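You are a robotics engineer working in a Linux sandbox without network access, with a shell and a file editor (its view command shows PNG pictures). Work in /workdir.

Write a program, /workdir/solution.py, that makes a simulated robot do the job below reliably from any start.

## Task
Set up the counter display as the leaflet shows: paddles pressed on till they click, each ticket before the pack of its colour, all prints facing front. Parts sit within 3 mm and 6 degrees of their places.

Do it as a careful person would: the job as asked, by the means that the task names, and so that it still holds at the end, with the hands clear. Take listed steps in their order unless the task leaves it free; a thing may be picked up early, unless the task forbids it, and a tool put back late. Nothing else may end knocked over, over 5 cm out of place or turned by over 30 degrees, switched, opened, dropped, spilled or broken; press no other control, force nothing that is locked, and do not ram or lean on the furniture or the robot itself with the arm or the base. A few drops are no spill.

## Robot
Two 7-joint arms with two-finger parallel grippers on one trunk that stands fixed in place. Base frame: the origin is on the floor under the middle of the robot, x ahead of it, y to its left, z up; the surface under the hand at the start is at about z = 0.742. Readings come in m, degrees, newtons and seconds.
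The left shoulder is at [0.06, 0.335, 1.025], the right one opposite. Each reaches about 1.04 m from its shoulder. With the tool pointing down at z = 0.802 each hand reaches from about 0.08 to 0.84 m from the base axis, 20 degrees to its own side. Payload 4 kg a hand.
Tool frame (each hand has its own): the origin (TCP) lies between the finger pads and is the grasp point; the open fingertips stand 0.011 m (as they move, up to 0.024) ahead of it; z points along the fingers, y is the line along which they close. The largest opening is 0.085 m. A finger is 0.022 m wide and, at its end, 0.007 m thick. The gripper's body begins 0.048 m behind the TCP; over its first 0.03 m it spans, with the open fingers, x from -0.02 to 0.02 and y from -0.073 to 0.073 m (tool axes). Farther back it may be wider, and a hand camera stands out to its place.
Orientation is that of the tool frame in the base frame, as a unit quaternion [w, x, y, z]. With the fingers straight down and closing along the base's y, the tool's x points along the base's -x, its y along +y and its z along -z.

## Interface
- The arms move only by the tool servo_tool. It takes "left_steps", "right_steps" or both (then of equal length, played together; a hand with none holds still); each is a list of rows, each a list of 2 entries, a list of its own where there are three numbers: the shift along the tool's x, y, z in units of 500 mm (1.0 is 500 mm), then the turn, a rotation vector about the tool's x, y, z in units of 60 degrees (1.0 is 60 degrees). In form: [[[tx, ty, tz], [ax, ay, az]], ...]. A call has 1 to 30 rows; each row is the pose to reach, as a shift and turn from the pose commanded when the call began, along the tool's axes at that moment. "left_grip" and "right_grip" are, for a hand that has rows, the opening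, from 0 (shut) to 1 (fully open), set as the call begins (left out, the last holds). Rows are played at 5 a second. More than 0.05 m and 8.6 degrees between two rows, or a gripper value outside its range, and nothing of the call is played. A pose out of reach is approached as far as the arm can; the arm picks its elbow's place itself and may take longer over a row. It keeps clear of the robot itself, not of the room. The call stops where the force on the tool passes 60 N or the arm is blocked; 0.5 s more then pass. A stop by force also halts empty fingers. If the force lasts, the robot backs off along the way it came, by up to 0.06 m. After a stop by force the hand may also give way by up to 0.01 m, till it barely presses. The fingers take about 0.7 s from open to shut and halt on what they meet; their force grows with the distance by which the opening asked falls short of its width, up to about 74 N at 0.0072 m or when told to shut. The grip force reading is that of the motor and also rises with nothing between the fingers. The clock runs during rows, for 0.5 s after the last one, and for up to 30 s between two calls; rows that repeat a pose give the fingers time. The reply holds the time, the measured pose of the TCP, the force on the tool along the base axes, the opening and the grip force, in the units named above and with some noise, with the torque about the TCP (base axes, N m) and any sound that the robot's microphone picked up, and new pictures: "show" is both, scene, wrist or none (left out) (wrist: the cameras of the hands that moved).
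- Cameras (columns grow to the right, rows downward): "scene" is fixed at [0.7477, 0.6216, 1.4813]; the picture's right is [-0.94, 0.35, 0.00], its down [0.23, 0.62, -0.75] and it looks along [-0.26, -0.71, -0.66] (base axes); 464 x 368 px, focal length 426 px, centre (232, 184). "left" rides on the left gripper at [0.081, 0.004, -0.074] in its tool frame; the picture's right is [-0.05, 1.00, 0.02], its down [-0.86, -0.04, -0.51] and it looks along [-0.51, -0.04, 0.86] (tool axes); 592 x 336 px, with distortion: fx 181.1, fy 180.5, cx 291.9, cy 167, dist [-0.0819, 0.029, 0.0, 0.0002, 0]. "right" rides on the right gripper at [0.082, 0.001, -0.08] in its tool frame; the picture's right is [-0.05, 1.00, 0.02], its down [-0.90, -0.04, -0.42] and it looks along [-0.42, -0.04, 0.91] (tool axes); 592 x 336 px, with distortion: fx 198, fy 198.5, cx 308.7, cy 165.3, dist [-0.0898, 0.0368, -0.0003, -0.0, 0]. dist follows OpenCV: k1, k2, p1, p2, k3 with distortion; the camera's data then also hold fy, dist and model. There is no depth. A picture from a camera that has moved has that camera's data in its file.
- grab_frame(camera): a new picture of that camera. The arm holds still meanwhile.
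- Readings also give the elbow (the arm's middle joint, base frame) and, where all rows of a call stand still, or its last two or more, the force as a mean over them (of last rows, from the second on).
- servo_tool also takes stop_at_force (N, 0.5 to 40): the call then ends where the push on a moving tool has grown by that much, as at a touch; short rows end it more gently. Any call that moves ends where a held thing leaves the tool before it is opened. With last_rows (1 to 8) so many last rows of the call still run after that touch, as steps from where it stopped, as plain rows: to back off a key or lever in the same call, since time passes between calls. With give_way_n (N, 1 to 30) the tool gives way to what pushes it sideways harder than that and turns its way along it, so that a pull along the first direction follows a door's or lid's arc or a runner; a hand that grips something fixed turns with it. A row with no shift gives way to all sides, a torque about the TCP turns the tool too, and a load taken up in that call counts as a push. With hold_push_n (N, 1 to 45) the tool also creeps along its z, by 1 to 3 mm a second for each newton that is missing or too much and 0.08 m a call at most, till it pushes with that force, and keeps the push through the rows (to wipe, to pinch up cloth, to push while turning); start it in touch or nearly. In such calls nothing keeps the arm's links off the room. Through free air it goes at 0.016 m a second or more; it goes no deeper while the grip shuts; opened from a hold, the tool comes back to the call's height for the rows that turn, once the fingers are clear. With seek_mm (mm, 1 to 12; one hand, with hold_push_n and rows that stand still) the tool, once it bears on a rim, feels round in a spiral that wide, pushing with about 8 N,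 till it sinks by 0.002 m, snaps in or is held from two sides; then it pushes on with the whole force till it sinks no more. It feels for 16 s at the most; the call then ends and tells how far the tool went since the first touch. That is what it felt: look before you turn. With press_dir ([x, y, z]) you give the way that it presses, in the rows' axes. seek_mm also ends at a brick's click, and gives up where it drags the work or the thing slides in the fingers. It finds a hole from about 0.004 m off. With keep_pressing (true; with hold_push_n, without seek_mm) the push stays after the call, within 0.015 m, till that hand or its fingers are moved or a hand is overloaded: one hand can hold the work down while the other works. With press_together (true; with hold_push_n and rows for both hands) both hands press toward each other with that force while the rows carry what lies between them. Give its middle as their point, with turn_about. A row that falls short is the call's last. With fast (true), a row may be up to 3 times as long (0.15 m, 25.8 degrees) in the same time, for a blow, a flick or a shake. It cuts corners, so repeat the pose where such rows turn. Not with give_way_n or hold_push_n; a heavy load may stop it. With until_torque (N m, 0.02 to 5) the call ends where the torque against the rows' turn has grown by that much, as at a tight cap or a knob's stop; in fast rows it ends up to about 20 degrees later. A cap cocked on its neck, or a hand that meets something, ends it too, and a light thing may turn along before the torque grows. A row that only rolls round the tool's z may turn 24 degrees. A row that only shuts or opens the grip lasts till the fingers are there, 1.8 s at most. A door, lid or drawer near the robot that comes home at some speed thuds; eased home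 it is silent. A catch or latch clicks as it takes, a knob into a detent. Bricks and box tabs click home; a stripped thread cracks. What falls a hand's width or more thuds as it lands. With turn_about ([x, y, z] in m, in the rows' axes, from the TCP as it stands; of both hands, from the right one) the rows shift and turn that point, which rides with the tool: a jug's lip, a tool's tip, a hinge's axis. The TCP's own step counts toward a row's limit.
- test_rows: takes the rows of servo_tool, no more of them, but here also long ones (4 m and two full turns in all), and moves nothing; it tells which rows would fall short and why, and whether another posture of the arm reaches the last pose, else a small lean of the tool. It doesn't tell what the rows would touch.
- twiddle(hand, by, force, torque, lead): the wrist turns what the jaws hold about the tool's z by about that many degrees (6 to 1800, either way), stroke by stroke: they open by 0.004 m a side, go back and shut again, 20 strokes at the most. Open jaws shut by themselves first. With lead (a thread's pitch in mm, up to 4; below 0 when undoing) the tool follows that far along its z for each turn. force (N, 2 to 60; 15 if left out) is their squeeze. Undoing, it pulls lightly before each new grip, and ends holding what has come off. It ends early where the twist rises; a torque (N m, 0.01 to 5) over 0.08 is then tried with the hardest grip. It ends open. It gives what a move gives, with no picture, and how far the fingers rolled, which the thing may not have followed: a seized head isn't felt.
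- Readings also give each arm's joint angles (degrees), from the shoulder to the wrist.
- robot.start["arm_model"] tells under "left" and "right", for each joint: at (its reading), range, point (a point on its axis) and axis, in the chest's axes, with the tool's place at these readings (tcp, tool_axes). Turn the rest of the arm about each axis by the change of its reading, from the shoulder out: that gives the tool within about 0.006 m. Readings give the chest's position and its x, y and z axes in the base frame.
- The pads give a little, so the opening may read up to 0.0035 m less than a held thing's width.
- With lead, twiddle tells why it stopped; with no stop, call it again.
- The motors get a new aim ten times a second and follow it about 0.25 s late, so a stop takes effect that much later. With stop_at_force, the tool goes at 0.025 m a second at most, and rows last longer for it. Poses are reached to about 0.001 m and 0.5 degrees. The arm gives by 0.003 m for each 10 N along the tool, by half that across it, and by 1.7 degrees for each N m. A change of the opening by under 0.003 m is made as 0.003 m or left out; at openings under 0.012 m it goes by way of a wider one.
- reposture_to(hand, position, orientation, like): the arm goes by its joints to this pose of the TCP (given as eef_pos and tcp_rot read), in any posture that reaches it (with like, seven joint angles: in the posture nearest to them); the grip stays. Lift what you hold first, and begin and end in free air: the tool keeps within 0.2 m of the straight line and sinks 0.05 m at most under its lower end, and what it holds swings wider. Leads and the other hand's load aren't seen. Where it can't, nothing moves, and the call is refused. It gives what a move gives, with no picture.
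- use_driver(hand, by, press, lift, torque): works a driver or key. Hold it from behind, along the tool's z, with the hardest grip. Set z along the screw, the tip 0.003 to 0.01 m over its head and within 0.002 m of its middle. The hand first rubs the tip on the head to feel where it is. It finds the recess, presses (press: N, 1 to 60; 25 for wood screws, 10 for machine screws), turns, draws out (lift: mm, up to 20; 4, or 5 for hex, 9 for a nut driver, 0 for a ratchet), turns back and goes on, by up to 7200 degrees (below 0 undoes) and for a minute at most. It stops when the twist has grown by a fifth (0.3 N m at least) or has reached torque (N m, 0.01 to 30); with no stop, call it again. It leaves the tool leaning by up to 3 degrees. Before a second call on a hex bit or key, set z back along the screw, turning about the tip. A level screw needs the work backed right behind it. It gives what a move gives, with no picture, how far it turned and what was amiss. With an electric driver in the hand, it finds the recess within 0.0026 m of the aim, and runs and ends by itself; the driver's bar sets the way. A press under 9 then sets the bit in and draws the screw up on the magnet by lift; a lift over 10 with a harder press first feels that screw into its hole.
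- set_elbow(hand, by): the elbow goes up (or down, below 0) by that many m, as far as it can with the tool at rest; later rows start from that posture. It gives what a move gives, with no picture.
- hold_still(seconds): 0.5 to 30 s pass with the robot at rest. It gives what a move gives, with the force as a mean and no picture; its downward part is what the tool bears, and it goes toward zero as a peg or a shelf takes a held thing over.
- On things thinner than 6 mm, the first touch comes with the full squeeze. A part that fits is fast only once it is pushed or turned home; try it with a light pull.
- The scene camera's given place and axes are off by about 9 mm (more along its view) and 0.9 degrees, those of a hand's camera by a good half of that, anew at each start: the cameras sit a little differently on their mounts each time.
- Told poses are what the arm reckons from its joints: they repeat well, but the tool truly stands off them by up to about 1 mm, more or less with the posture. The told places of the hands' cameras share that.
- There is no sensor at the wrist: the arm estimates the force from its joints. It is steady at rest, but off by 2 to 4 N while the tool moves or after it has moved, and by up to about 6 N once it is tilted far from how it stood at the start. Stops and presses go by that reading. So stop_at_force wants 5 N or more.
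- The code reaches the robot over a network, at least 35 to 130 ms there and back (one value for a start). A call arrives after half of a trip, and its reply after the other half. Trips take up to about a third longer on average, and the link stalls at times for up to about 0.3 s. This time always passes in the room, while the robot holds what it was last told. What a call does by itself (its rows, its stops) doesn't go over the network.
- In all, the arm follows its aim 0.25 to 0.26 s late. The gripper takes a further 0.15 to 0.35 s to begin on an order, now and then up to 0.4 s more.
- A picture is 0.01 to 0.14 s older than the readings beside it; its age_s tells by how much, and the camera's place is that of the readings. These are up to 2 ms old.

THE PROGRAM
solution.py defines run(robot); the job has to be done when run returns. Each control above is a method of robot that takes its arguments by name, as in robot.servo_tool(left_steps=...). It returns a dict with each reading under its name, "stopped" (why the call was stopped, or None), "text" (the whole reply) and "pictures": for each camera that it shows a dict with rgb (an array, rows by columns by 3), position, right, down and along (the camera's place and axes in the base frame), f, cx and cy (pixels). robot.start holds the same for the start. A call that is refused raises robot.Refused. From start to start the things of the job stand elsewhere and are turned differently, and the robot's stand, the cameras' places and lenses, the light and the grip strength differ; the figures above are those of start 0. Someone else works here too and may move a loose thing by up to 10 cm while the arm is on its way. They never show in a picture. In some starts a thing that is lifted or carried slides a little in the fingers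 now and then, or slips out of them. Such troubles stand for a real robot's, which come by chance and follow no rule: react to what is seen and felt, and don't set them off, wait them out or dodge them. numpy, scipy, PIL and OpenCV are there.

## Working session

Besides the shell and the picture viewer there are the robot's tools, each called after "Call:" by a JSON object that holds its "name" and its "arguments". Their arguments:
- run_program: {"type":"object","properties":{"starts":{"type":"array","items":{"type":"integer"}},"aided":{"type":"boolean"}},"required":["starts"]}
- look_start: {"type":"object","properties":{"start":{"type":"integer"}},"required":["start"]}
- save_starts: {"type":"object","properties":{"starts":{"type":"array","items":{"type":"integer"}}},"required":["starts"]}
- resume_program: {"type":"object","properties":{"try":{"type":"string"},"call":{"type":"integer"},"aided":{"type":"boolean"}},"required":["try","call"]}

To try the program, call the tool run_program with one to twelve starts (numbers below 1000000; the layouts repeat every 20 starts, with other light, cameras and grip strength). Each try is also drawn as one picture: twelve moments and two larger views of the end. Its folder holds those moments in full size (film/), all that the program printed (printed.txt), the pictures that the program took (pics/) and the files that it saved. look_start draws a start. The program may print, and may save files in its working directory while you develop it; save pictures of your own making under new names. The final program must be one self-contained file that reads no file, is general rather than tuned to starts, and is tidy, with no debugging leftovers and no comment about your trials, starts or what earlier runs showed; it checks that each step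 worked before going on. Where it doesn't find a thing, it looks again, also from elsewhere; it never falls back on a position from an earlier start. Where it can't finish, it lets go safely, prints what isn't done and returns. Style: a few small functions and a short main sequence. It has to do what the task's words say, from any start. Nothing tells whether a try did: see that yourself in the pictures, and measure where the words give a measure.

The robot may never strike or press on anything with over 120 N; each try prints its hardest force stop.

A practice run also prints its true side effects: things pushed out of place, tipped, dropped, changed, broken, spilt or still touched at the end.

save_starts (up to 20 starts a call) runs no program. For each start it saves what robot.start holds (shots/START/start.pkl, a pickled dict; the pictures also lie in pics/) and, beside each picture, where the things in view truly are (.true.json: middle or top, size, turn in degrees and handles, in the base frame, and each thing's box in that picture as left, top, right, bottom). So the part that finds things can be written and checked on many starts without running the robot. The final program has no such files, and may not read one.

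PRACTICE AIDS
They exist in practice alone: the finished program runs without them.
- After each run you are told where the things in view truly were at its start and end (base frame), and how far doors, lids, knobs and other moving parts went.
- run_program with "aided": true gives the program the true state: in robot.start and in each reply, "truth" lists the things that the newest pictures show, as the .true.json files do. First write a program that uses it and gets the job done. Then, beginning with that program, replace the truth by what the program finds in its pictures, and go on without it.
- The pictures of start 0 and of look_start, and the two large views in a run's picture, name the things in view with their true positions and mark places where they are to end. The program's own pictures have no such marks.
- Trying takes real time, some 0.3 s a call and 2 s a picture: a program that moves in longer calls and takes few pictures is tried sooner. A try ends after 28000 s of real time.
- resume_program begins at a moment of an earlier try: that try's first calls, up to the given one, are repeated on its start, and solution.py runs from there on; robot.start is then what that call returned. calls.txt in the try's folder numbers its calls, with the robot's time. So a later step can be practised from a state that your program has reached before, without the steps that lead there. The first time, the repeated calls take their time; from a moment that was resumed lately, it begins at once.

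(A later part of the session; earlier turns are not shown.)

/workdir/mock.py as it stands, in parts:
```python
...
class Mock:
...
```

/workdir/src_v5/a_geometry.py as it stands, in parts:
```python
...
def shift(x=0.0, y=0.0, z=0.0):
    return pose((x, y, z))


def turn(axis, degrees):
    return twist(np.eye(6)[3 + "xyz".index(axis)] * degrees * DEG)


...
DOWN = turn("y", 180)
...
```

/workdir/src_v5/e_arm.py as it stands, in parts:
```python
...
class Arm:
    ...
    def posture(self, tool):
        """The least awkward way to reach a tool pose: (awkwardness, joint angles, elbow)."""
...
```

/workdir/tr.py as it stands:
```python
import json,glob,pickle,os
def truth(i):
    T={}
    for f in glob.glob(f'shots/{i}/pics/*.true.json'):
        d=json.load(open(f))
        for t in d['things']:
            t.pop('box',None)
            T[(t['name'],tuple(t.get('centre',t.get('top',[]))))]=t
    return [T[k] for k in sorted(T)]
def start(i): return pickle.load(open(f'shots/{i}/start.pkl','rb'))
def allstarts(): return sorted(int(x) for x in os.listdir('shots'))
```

```bash
cd /workdir && cat ed.py lg.sh mock.py | head -230
```

```text
def sub(f,a,b):
    f='/workdir/src/'+f;s=open(f).read();assert s.count(a)==1,(f,a,s.count(a));open(f,'w').write(s.replace(a,b))
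def cut(f,a,b,new):
    f='/workdir/src/'+f;s=open(f).read();i=s.index(a);j=s.index(b,i+1) if b else len(s);open(f,'w').write(s[:i]+new+s[j:])
#!/bin/sh
# lg.sh RUN from to [grep]
awk -v a=$2 -v b=$3 '$1>=a && $1<=b' /workdir/runs/$1/log.txt | grep -E "${4:-.}" | sed -E 's/ \[(-?[0-9]+ ){6}-?[0-9]+\]//; s/the force on the tool changed by as much as was asked.*//' | cut -c1-${W:-190}
"""offline mock: python mock.py START [drop:NAME:rx:ry:yaw:x:y ...]  (x,y mm in base frame)"""
import sys,os,pickle,types,time
os.environ['OMP_NUM_THREADS']='1'
from tr import truth,start
import solution as S
from solution import *
COL=dict(white=(190,190,185),yellow=(200,170,30),orange=(215,110,40),green=(50,150,85),blue=(40,90,190),red=(180,35,30))
NAMES={'cell pack':pack('orange'),'tea light pack':pack('green'),'night bulb pack':pack('blue'),'orange ticket':ticket('orange'),'green ticket':ticket('green'),'blue ticket':ticket('blue'),'header sign':SIGN,'divider':DIVIDER,'front fence':FENCE,'paddle':PADDLE}
O=types.SimpleNamespace
class Mock:
    class Refused(Exception): pass
    def __init__(s,n,drops):
        s.start=st=start(n);T=truth(n);s.t=0;s.drops=drops;s.sc=sc=[t['size'][0]/240 for t in T if t['name']=='front fence'][0];s.parts=[];s.rays={}
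        s.arms={k:Arm(s,k) for k in('left','right')};s.hold={};s.lens={k:dict(st['pictures'][k]) for k in s.arms}
        for t in T:
            if t['name'] in NAMES:
                k=NAMES[t['name']];sh=Shape(k.solids,sc);P=shift(*t['centre'])@turn('z',t['yaw']+90*(k is DIVIDER))@turn('y',90*(t['tilt']>45))@shift(*-sh.middle)
                lo,hi=np.min(k.solids[0],0),np.max(k.solids[0],0);pr=[box(span(0,w*2*hi[0]),(f*hi[1]*1.001,f*(hi[1]+.1)),span(lo[2]+(hi-lo)[2]*(b+u)/2,(hi-lo)[2]*(u-b)*l)) for f,w,b,u,l in k.prints]
                s.parts.append(O(name=t['name'],kind=k,shape=sh,T=P,draw=[(sh,COL[k.colour])]+([(Shape(pr,sc),(225,225,225))] if pr else [])))
        z=min(lowest([(p.shape,p.T)]) for p in s.parts);s.table=z-8*sc
        for p in s.parts: p.T=shift(z=z-lowest([(p.shape,p.T)]))@p.T
        t=[t for t in T if t['name']=='display base'];t=t[0] if t else dict(centre=np.mean([p.T[:3,3] for p in s.parts],0)-(0,.02,0),yaw=-100)
        s.base=shift(*t['centre'][:2],s.table+11.5*sc)@turn('z',t['yaw']);so=base_solids(('orange','green','blue'));s.bs=Shape(so,sc)
        L=shift(s.base[0,3]+.26,s.base[1,3]-.03,s.table)@turn('z',-95)
        s.fixed=[(Shape(so[:1]+so[19:],sc),s.base,(70,75,80)),(Shape(so[1:19],sc),s.base,(125,135,142)),(LEAFLET,L,(235,235,235))]
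        s.fixed+=[(Shape([apply(LEAFLET_FACE,box((108+30*i,130+30*i),(-.5,0),(40,60))*MM)],1),L,COL[c]) for i,c in enumerate(PACKS)]
        for side in(0,1):
            c=np.array([p.T[:2,3] for p in s.parts if bool(p.kind.prints)==side]);c=(c.max(0)+c.min(0))/2;s.fixed.append((Shape([box((-135,135),(-135,135),(0,8))],sc),shift(*c,s.table),(110,115,120)))
        for k in s.arms: st['pictures'][k]=s.render(k)
    def render(s,k):
        a=s.arms[k];L=s.lens[k];cam=a.tool@a.mount;v=View(a,L);Q=2
        if k not in s.rays:
            g=(np.stack(np.meshgrid(np.arange(592*Q),np.arange(336*Q)),-1)-.5)/Q
            u=(g-(L['cx'],L['cy']))/(L['f'],L['fy']);x=u.copy()
            for _ in range(12): r2=np.minimum((x*x).sum(-1,keepdims=True),2.2);x=u/(1+r2*(L['dist'][0]+r2*L['dist'][1]))
            s.rays[k]=np.dstack([x,np.ones(x.shape[:2])]).astype('f4')
        R=s.rays[k];dz=R@cam[2,:3].astype('f4');depth=np.where(dz<0,(s.table-cam[2,3])/np.minimum(dz,-1e-6),9).astype('f4');im=np.empty(R.shape,'f4');im[:]=(150,135,110)
        for sh,P,c in s.fixed+[(sh,p.T,c) for p in s.parts for sh,c in p.draw]+[(hand_shape(round(b.gap,3)),b.tool,(35,35,35)) for b in s.arms.values()]:
            rel=inv(cam)@P;I=inv(rel)
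            for sol,pl in zip(sh.solids,sh.planes):
                q=apply(rel,sol)
                if q[:,2].max()<.02: continue
                px=v.pixels(q)*Q;lo=np.clip(px.min(0)-12,0,(592*Q,336*Q)).astype(int);hi=np.clip(px.max(0)+12,0,(592*Q,336*Q)).astype(int)
                if (hi<=lo).any(): continue
                w=np.s_[lo[1]:hi[1],lo[0]:hi[0]];rate=np.tensordot((pl[:,:3]@I[:3,:3]).astype('f4'),R[w],(1,2))+1e-9;t=-(pl[:,:3]@I[:3,3]+pl[:,3]).astype('f4')[:,None,None]/rate
                tin=np.where(rate<0,t,0);t0=tin.max(0);hit=(t0>0)&(t0<np.where(rate>0,t,9).min(0))&(t0<depth[w])
                depth[w][hit]=t0[hit];im[w][hit]=(.68+.32*(pl[:,:3]@P[:3,:3].T@(-.35,.25,.9)))[tin[:,hit].argmax(0)][:,None]*c
        im=cv2.resize(im,(592,336),interpolation=cv2.INTER_AREA)
        return {**L,'rgb':np.clip(im+np.random.normal(0,1.5,im.shape),0,255).astype('u1'),'position':cam[:3,3],'right':cam[:3,0],'down':cam[:3,1],'along':cam[:3,2]}
    def reply(s,**k):
        r=dict(clock=round(s.t,1),stopped=None,text='');r.update(k);r['text']=str(r['stopped'] or '')
        for n,a in s.arms.items():
            c,j,e=a.posture(a.tool)
            if j is not None: a.joints,a.elbow=j,e
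            r.update({n+'_eef_pos':a.tool[:3,3].copy(),n+'_tcp_rot':np.roll(Rotation.from_matrix(a.tool[:3,:3]).as_quat(),1),n+'_finger_gap':a.gap,n+'_grip_force':0,n+'_contact_force':[0,0,0],n+'_joint angles':a.joints,n+'_elbow':a.elbow})
        return r
    def grab_frame(s,camera): return dict(pictures={camera:s.render(camera)},truth=[dict(name=p.name,centre=apply(p.T,p.shape.middle),yaw=heading(p.T)-90*(p.kind is DIVIDER),tilt=round(np.arccos(np.clip(p.T[2,2],-1,1))/DEG)) for p in s.parts])
    def hold_still(s,seconds): s.t+=seconds;return s.reply()
    def go(s,n,T):
        a=s.arms[n];a.tool=T
        if n in s.hold: p,h=s.hold[n];p.T=T@h
        held=[p for p,_ in s.hold.values()];me=hand_bodies(T,a.gap);o=s.arms['left' if n=='right' else 'right']
        for name,sh,P in [(p.name,p.shape,p.T) for p in s.parts if not any(p is q for q in held)]+[('base',s.bs,s.base),('leaflet',LEAFLET,s.fixed[2][1])]+[('hand',*b) for b in hand_bodies(o.tool,o.gap)]:
            d=clearance(me+([(s.hold[n][0].shape,s.hold[n][0].T)] if n in s.hold and name!='hand' else []),[(sh,P)],.001)
            if d<-.0015: S.log('MOCKHIT',n,name,'%.1f'%(d*1000))
        if lowest(me)<s.table-.002: S.log('MOCKHIT table')
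    def reposture_to(s,hand,position,orientation,like=None): s.t+=5;s.go(hand,pose(position,Rotation.from_quat(np.roll(orientation,-1)).as_matrix()));return s.reply()
    def servo_tool(s,**k):
        n='left' if 'left_steps' in k else 'right';a=s.arms[n];rows=k[n+'_steps'];T0=a.tool;s.t+=.5+.2*len(rows)
        P=[T0@twist(np.r_[np.multiply(t,.5),np.multiply(r,60*DEG)]) for t,r in rows]
        if not 0<len(rows)<=30 or any(apart(x,y)[0]>.05 or apart(x,y)[1]>8.6 for x,y in zip([T0]+P,P)): raise s.Refused('rows')
        if n+'_grip' in k:
            g=k[n+'_grip']*.085
            if g>a.gap: s.hold.pop(n,None)
            else:
                pad=apply(T0,box(np.arange(-10,11,2),np.arange(-a.gap/2,a.gap/2,.0002)/MM,fingertip(g)/MM-np.arange(0,36,1.5))*MM)
                for p in s.parts:
                    if norm(p.T[:3,3]-T0[:3,3])>.25: continue
                    y=apply(inv(T0),pad[p.shape.distance(apply(inv(p.T),pad))<0])[:,1]
                    if len(y) and np.ptp(y)+.0003>g: g=np.ptp(y);s.hold[n]=p,shift(y=-(y.max()+y.min())/2)@inv(T0)@p.T;break
            a.gap=g
        for T in P:
            s.go(n,T)
            for d in s.drops:
                if n in s.hold and d[0] in s.hold[n][0].name and lowest([(s.hold[n][0].shape,s.hold[n][0].T)])>s.table+.06:
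                    p,_=s.hold.pop(n);s.drops.remove(d);rx,ry,yaw,x,y,z=map(float,d[1:]);p.T=s.base@shift(x*MM,y*MM,z*s.sc)@turn('z',yaw)@resting(p.shape,turn('x',rx)@turn('y',ry))
                    a.gap*='pack' in p.name;return s.reply(stopped='the held thing left the tool')
        return s.reply(**({'heard':'snap'} if k.get('hold_push_n',0)>20 else {}))
if __name__=='__main__':
    n=int(sys.argv[1]);m=Mock(n,[a.split(':') for a in sys.argv[2:]]);d=f'/tmp/mock{n}';os.system(f'rm -rf {d};mkdir {d}');os.chdir(d);t=time.time()
    S.run(m);print('sim %.0f s, cpu %.0f s'%(m.t,time.time()-t),'hits',open('log.txt').read().count('MOCKHIT'))
    print('; '.join('%s %s %.0f'%(p.name[:9],((inv(m.base)@p.T)[:3,3]/m.sc).round().astype(int),heading(inv(m.base)@p.T)) for p in m.parts))
```

```bash
cd /workdir && ls runs | tail -30; grep -h -E "TROUBLE|REPOSTURE" runs/016*/log.txt | cut -c1-170 | head -70
```

```text
013_start7
013_start9
014_start0
014_start1
014_start10
014_start3
014_start4
014_start6
014_start7
014_start9
015_start1
015_start10
015_start13
015_start15
015_start3
015_start4
015_start7
015_start9
016_start100
016_start101
016_start102
016_start103
016_start104
016_start105
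016_start106
016_start107
016_start108
016_start109
016_start110
016_start111
214 TROUBLE the paddle is not where it was
80 REPOSTURE right [19.4 30.4 13.2 75.2 -1.6 40.4 170.6] [-6.6 33. -33.4 75.3 38.6 46.7 143.2]
189 TROUBLE the divider is not in the hand
65 REPOSTURE right [-60.6 10.4 -59. 114.9 11.5 44.8 175.9] [-74.8 29.4 -95.3 115.8 40.9 57.9 142.9]
419 TROUBLE the green pack is not in the hand
467 REPOSTURE left [17.1 20.2 25.1 97.9 -46. 79.1 174.1] [-40.3 29.6 -60. 97.1 -13.8 61.4 143. ]
483 REPOSTURE right [-54.7 81.3 -137.6 106.7 49.4 117.6 175.4] [-109.6 27.4 -104.7 111.7 27.1 77.3 -93.3]
488 REPOSTURE left [25.3 49.9 -30.4 31.5 8. 105.8 107.4] [30.4 49.1 -11.6 29.4 -5.2 108.1 111.9]
495 TROUBLE the green pack is not in the hand
547 REPOSTURE left [175.4 -64.8 91.4 68.3 47.6 88.6 -96.4] [30.4 49.1 -11.6 29.4 -5.3 108.1 -68.1]
547 TROUBLE a move of the left arm was refused: it found no way there; nothing moved
558 REPOSTURE left [172. -53.1 75.1 106.5 65.3 94.7 76.8] [-6.5 31.7 -81.9 104.2 48.5 72.8 91.3]
5 REPOSTURE left [93.2 25.9 75.7 111.3 -34.6 37.4 -167.1] [-10.4 26.4 -70. 109.5 57.6 51.1 107.9]
416 REPOSTURE left [-171.6 -59.5 -121.5 20.2 -50.8 107.9 -92.3] [2.4 56.2 -0. 21. 0.4 102. -104.1]
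416 TROUBLE a move of the left arm was refused: it found no way there; nothing moved
420 REPOSTURE left [-174.9 -33.2 -170.5 69.5 -5.5 63.2 175.1] [-25.6 42.3 -57.6 70.3 42. 71.6 151.1]
535 REPOSTURE right [-26.7 51.8 -38.6 40.2 20.8 82. 35.4] [-14.6 47.3 0. 41.9 -10.7 80.2 47.3]
579 TROUBLE the orange ticket is not in the hand
84 REPOSTURE right [175.3 -56.3 94.6 77.3 71.5 87.9 106.5] [48.3 55.6 -0. 21. -0.2 103.1 129.8]
98 REPOSTURE left [34.4 44.2 1.2 57. -38.7 60.6 -109.8] [34.5 44.4 0. 56.8 -37.9 59.6 -110.4]
229 REPOSTURE right [175.4 -65.9 86.9 80.6 67.2 90.5 -175.2] [38.4 38.6 -0. 54.9 0.1 86.5 -134. ]
238 TROUBLE the paddle is not in the hand
408 REPOSTURE right [-3.9 42.2 3.7 37.6 -19.8 112.3 -8. ] [-10.4 41.4 -13.6 53.6 -8.2 96.4 -10.6]
69 REPOSTURE right [-80.9 14.3 -77.5 114.7 16.8 48.1 175.8] [-82. 35.7 -104. 116.2 44.9 64.4 142.4]
328 REPOSTURE right [-0.7 51.1 -29.4 44.2 -5.1 103.6 -32.2] [1.4 49.7 -24.4 44.6 -8.8 104. -30.8]
458 TROUBLE the orange ticket is not in the hand
459 TROUBLE a move of the right arm was refused: row 1 steps farther than a row can; nothing moved
480 REPOSTURE right [43.6 22.2 131.4 125. -32. 76.5 -65. ] [42.1 22. 125.7 124.2 -33.7 75. -68.6]
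528 REPOSTURE right [39.7 31.4 -83.9 114.2 58.8 95.7 22.5] [49.8 26.5 -70. 110.3 57. 91.7 42.1]
528 TROUBLE a move of the right arm was refused: it found no way there; nothing moved
563 REPOSTURE left [172.5 -44. 85.3 96.2 43.3 88.6 -22.2] [29.3 28. -37.9 80.1 16.5 78.1 30.4]
572 TROUBLE the orange ticket is not in the hand
670 TROUBLE the blue ticket is not in the hand
726 REPOSTURE right [-45.8 -58. -51.5 126.6 -36.7 62.1 -174.6] [16.7 23. -87.3 120.9 54.9 90.3 40. ]
311 REPOSTURE right [159.8 -29.1 109.8 112.4 79.1 52. 88.8] [-14.5 27.7 -67. 110.9 76.6 52.5 87.9]
338 TROUBLE the paddle is not where it was
344 REPOSTURE left [-31. 0.8 4.7 111. -0.2 68.2 -54.2] [-110.4 27.3 -105.3 111.9 27. 77.4 -93.1]
```

```bash
cd /workdir && awk '$1>=76 && $1<=100' runs/016_start108/log.txt | cut -c1-200 | sed -E 's/ F \[[^]]*\]//' ; echo; awk '$1>=404 && $1<=410' runs/016_start108/log.txt | cut -c1-220| sed -E 's/ F \[[^]]*\]//'; echo;  awk '$1>=324 && $1<=330' runs/016_start109/log.txt | cut -c1-220| sed -E 's/ F \[[^]]*\]//'
```

```text
76 r 2 t 124.6 [515.5 -573.9 1014.8] e [-0.2 -0.6 0. ] 0.3 gap 85.0 0.0 [123 -38 144 68 6 85 -74]
77 calibrated 0.8280411554187888 [8.9 4.6 -15. 0. -0. 6.2 -0.1 -1.5 2.2 -3.4 8.8 -2.2 -3. -4.5 1.6 -10.2 5.4 -3.5 37.3] slack 0.38145525335272207
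78 r 20 t 130.6 [609. -408.4 1039.8] e [0.1 0.5 0.1] 0.4 gap 85.0 0.0 [120 -39 103 87 38 62 38]
79 r 16 t 134.5 [685. -276.9 1058.8] e [1.3 0. -0.8] 0.5 gap 85.0 0.0 [140 -46 93 89 74 66 125]
80 r 2 t 135.4 [683.5 -277.7 1059.9] e [-0.2 -0.8 0.3] 0.3 gap 85.0 0.1 [140 -46 93 90 74 66 126]
81 leaflet 0.94 {'orange': 131, 'green': 355, 'blue': 249}
81 order ['orange', 'green', 'blue']
81 standing fence 0.94 at [645.9 89.6 775.6] 88
81 found fence 0.94 sure True at [645.9 89.6 775.6] 88
81 standing divider 0.96 at [504.3 100.9 786. ] -178
81 found divider 0.96 sure True at [504.3 100.9 786. ] -178
81 standing divider 0.95 at [498.7 157.2 786. ] 178
81 found divider 0.95 sure True at [498.7 157.2 786. ] 178
81 standing divider 0.97 at [500.1 198.9 786. ] 178
81 found divider 0.97 sure True at [500.1 198.9 786. ] 178
81 standing divider 0.95 at [495.9 73.5 786. ] 178
81 found divider 0.95 sure True at [495.9 73.5 786. ] 178
81 standing paddle 0.82 at [501.3 24.4 782.9] 84
81 found paddle 0.82 sure True at [501.3 24.4 782.9] 84
81 standing paddle 0.82 at [578.8 14.3 782.9] 87
81 found paddle 0.82 sure True at [578.8 14.3 782.9] 87
81 standing paddle 0.79 at [444.3 31.1 782.9] 90
81 found paddle 0.79 sure True at [444.3 31.1 782.9] 90
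81 standing sign 0.77 at [617.6 -509.6 839. ] 96
81 prints [0. 105.5]
81 found sign 0.77 sure True at [617.6 -509.6 839. ] -84
81 standing green pack 0.81 at [476.8 -453.8 796.7] 173
81 prints [-19.1 28.7]
81 found green pack 0.81 sure True at [476.8 -453.8 796.7] -7
81 standing blue pack 0.86 at [527.2 -602.9 800.4] 32
81 prints [-30.2 -15.9 -28.4 42.9]
81 found blue pack 0.86 sure True at [527.2 -602.9 800.4] -148
81 standing orange pack 0.86 at [498.2 -532.3 798.9] 147
81 prints [41.5 -18.7]
81 found orange pack 0.86 sure True at [498.2 -532.3 798.9] 147
81 standing orange ticket 0.75 at [390.4 -447.5 780.2] 96
81 prints [-29.5 0. ]
81 found orange ticket 0.75 sure True at [390.4 -447.5 780.2] -84
81 standing green ticket 0.74 at [399.9 -606.6 780. ] 98
81 prints [84.2 0. ]
81 found green ticket 0.74 sure True at [399.9 -606.6 780. ] 98
81 standing blue ticket 0.80 at [398.5 -504.8 780.1] 97
81 prints [67.6 0. ]
81 found blue ticket 0.80 sure True at [398.5 -504.8 780.1] 97
81 ==== PLAN divider 0.3 | r ('y', (0, 0, 39), 0, 180) [-0. 0. 48.2] [24. 24.]
82 r 1 t 156.8 [683.5 -277.7 1059.8] e [0. 0. -0.1] 0.0 gap 23.5 0.1 [140 -46 93 90 74 66 126]
83 r 12 t 159.3 [584. -43.1 967.1] e [85.3 -199.8 76.4] 16.1 gap 23.5 0.1 [175 -58 94 80 74 87 105] right hand out of reach, approached as far as the arm can: row 7 (row 7: joint 1 at
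84 r 4 t 160.2 [585.3 -44.7 989.2] e [1.3 -1.6 -38.7] 0.5 gap 23.5 0.0 [175 -56 95 77 72 88 106] right hand out of reach, approached as far as the arm can: row 2 (row 2: joint 1 at i
84 REPOSTURE right [175.3 -56.3 94.6 77.3 71.5 87.9 106.5] [48.3 55.6 -0. 21. -0.2 103.1 129.8]
86 r 6 t 170.3 [499. 156.6 891. ] e [0.3 -0.1 0.3] 0.2 gap 23.5 0.0 [47 56 -2 46 2 78 129]
87 r 3 t 171.4 [499. 157.1 861.1] e [0.3 0.4 -0.3] 0.3 gap 23.5 0.1 [47 57 -3 49 2 74 130]
88 pregrasp 0.90 [-0.5 -0.6 0. ] [0.2 0. 0. ] at [499.2 157.8 786.1] 178
89 r 2 t 172.5 [498.7 158.1 846.6] e [-0.5 0.4 0.2] 0.2 gap 23.5 0.1 [47 58 -3 50 2 72 129]
90 r 10 t 175.0 [499.3 157.9 806.7] e [0.1 0.2 0.3] 0.3 gap 23.5 0.1 [47 60 -1 52 1 68 130]
91 r 1 t 176.4 [499.3 157.9 806.8] e [0. 0. 0.1] 0.1 gap 4.1 90.3 [47 60 -1 52 1 68 130]
92 r 5 t 177.9 [499.9 157.8 836.9] e [0.6 -0.1 0.1] 0.1 gap 4.1 90.5 [47 58 -2 50 1 71 130]
93 r 4 t 179.3 [499.4 157.3 885. ] e [-0.5 -0.5 -0.7] 0.1 gap 4.1 90.3 [47 56 -2 46 2 78 130]
94 r 20 t 183.9 [541. -280.2 885.9] e [1.3 0.6 0.3] 0.4 gap 4.1 90.3 [29 36 37 94 -25 58 37]
95 r 2 t 184.9 [543.2 -325.4 885.4] e [-0.5 -0.8 -0.2] 0.3 gap 4.1 90.3 [27 37 42 94 -28 59 30]
96 r 3 t 186.1 [544.3 -324.1 858. ] e [0.6 0.5 0.4] 0.1 gap 4.1 90.6 [26 40 40 96 -30 56 31]
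96 watch 3.35 [33.8 226.5 100.6]
97 l 19 t 190.9 [558.5 -204.8 888.2] e [0.9 0.3 -4.3] 0.7 gap 85.0 0.0 [32 52 -3 68 -44 45 -96]
98 l 6 t 192.6 [557.9 -203.5 1026.7] e [-0.6 1.3 0.3] 0.1 gap 85.0 0.0 [34 44 1 57 -39 61 -110]
98 REPOSTURE left [34.4 44.2 1.2 57. -38.7 60.6 -109.8] [34.5 44.4 0. 56.8 -37.9 59.6 -110.4]
100 l 6 t 195.2 [558.2 -204.6 893.1] e [0.6 0.5 0.6] 0.2 gap 85.0 0.0 [32 51 -4 69 -44 44 -96]

404 l 2 t 700.2 [463.4 -220.6 885.3] e [0. -0.4 0.6] 0.2 gap 4.1 90.8 [48 63 -22 33 19 86 24]
405 l 3 t 701.4 [463.3 -220. 855.8] e [-0.1 0.2 -0.9] 0.3 gap 4.1 91.1 [48 64 -21 37 19 81 24]
405 watch 7.00 [122.1 213.3 269.3]
406 r 5 t 703.7 [299.8 -500.2 1088. ] e [-0.4 -0.4 0.4] 0.1 gap 85.0 0.1 [-14 -3 21 102 1 81 -56]
407 r 14 t 707.2 [593.2 -289.9 1101.3] e [-0.5 1.3 -1. ] 0.6 gap 85.0 0.1 [-4 42 4 38 -20 112 -8]
408 r 2 t 708.1 [593.2 -290.3 1102.3] e [0. -0.4 1. ] 0.3 gap 85.0 0.1 [-4 42 4 38 -20 112 -8]
408 REPOSTURE right [-3.9 42.2 3.7 37.6 -19.8 112.3 -8. ] [-10.4 41.4 -13.6 53.6 -8.2 96.4 -10.6]
410 r 4 t 711.0 [593. -290.2 1101.9] e [-0.7 1. -0.4] 0.1 gap 85.0 0.1 [-8 43 -11 37 -10 111 -13]

324 l 20 t 547.9 [466. -7.1 875.9] e [1. 0.3 -1.4] 0.5 gap 3.6 26.1 [50 39 16 85 -12 58 -72]
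325 l 5 t 549.5 [429.8 -58.6 877.5] e [0.2 -0.3 0.3] 0.3 gap 3.6 26.0 [62 41 28 83 -21 61 -112]
326 l 3 t 550.6 [429. -58.1 847.9] e [-0.6 0.2 -0.1] 0.5 gap 3.6 25.9 [62 43 27 85 -22 57 -111]
326 watch 5.48 [59.4 244.3 164. ]
327 r 12 t 555.1 [560.2 -125.8 926.1] e [2.2 -1.7 3. ] 0.5 gap 84.8 0.0 [-3 55 -29 56 -3 90 -28]
328 r 5 t 557.4 [559.4 -125.3 1022.4] e [-0.8 0.5 -0.7] 0.1 gap 84.8 0.1 [-1 51 -29 44 -5 104 -32]
328 REPOSTURE right [-0.7 51.1 -29.4 44.2 -5.1 103.6 -32.2] [1.4 49.7 -24.4 44.6 -8.8 104. -30.8]
330 r 5 t 560.0 [557.7 -124.3 922.6] e [-0.3 -0.2 -0.5] 0.0 gap 84.8 0.0 [-1 54 -24 56 -7 90 -26]
```

```bash
cd /workdir && cat > /tmp/p.py <<'E'
import sys; sys.path.insert(0,'/workdir')
from mock import *
m=Mock(0,[]);a=m.arms['left']
for x,y,z,yaw in [(0.3,.5,1.02,-90),(0.4,.64,1.02,-90),(0.4,.6,1.02,-90),(0.36,.68,1.02,-90),(0.45,.58,1.02,-90),(0.4,.64,1.02,90),(0.4,.64,1.02,0),(0.4,.64,1.02,180),(0.4,.64,1.02,135)]:
    print(x,y,z,yaw,a.posture(shift(x,y,z)@turn('z',yaw)@DOWN)[:2], m.arms['right'].posture(shift(x,-y,z)@turn('z',-yaw)@DOWN)[:2])
E
python /tmp/p.py
```

```text
0.3 0.5 1.02 -90 (np.float64(0.6915976597152113), array([-110.1,   27.4, -105.1,  111.9,   27.1,   77.3,  -93.2])) (np.float64(0.6833499434211067), array([-108.9,   27.4, -104.1,  111.3,   27.2,   77.3,  -93.3]))
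0.4 0.64 1.02 -90 (np.float64(0.33520098238280743), array([-76.8,  29.9, -56.5,  84.6,  25.1,  79. , -71. ])) (np.float64(0.32484754847914643), array([-76. ,  30.2, -55.9,  83.8,  25.1,  79.2, -71. ]))
0.4 0.6 1.02 -90 (np.float64(0.4225959418374067), array([-77.7,  27.7, -61.3,  89.5,  24.7,  77.6, -76.2])) (np.float64(0.40866097493301823), array([-76.8,  28. , -60.6,  88.8,  24.8,  77.7, -76.2]))
0.36 0.68 1.02 -90 (np.float64(0.33399473763078535), array([-83.8,  29.9, -56.5,  84.5,  25.1,  79. , -63.9])) (np.float64(0.32424292723515213), array([-83. ,  30.2, -55.9,  83.8,  25.1,  79.2, -63.9]))
0.45 0.58 1.02 -90 (np.float64(0.3241647374523827), array([-66.3,  30.2, -55.9,  83.8,  25.1,  79.2, -80.6])) (np.float64(0.31394792118923814), array([-65.6,  30.6, -55.2,  83. ,  25.2,  79.4, -80.5]))
0.4 0.64 1.02 90 (np.float64(0.33520098238280743), array([-76.8,  29.9, -56.5,  84.6,  25.1,  79. , 109. ])) (np.float64(0.32484754847914643), array([-76. ,  30.2, -55.9,  83.8,  25.1,  79.2, 109. ]))
0.4 0.64 1.02 0 (np.float64(0.5391903234868898), array([ -15. ,   25.6,   41.2,   84.6,  -17. ,   76.2, -122.5])) (np.float64(0.5157891298738005), array([ -15.4,   26. ,   40.6,   83.8,  -17. ,   76.5, -122.8]))
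0.4 0.64 1.02 180 (np.float64(0.3352009823828069), array([-76.8,  29.9, -56.5,  84.6,  25.1,  79. ,  19. ])) (np.float64(0.32484754847914554), array([-76. ,  30.2, -55.9,  83.8,  25.1,  79.2,  19. ]))
0.4 0.64 1.02 135 (np.float64(0.33520098238280743), array([-76.8,  29.9, -56.5,  84.6,  25.1,  79. ,  64. ])) (np.float64(0.32484754847914643), array([-76. ,  30.2, -55.9,  83.8,  25.1,  79.2,  64. ]))
```

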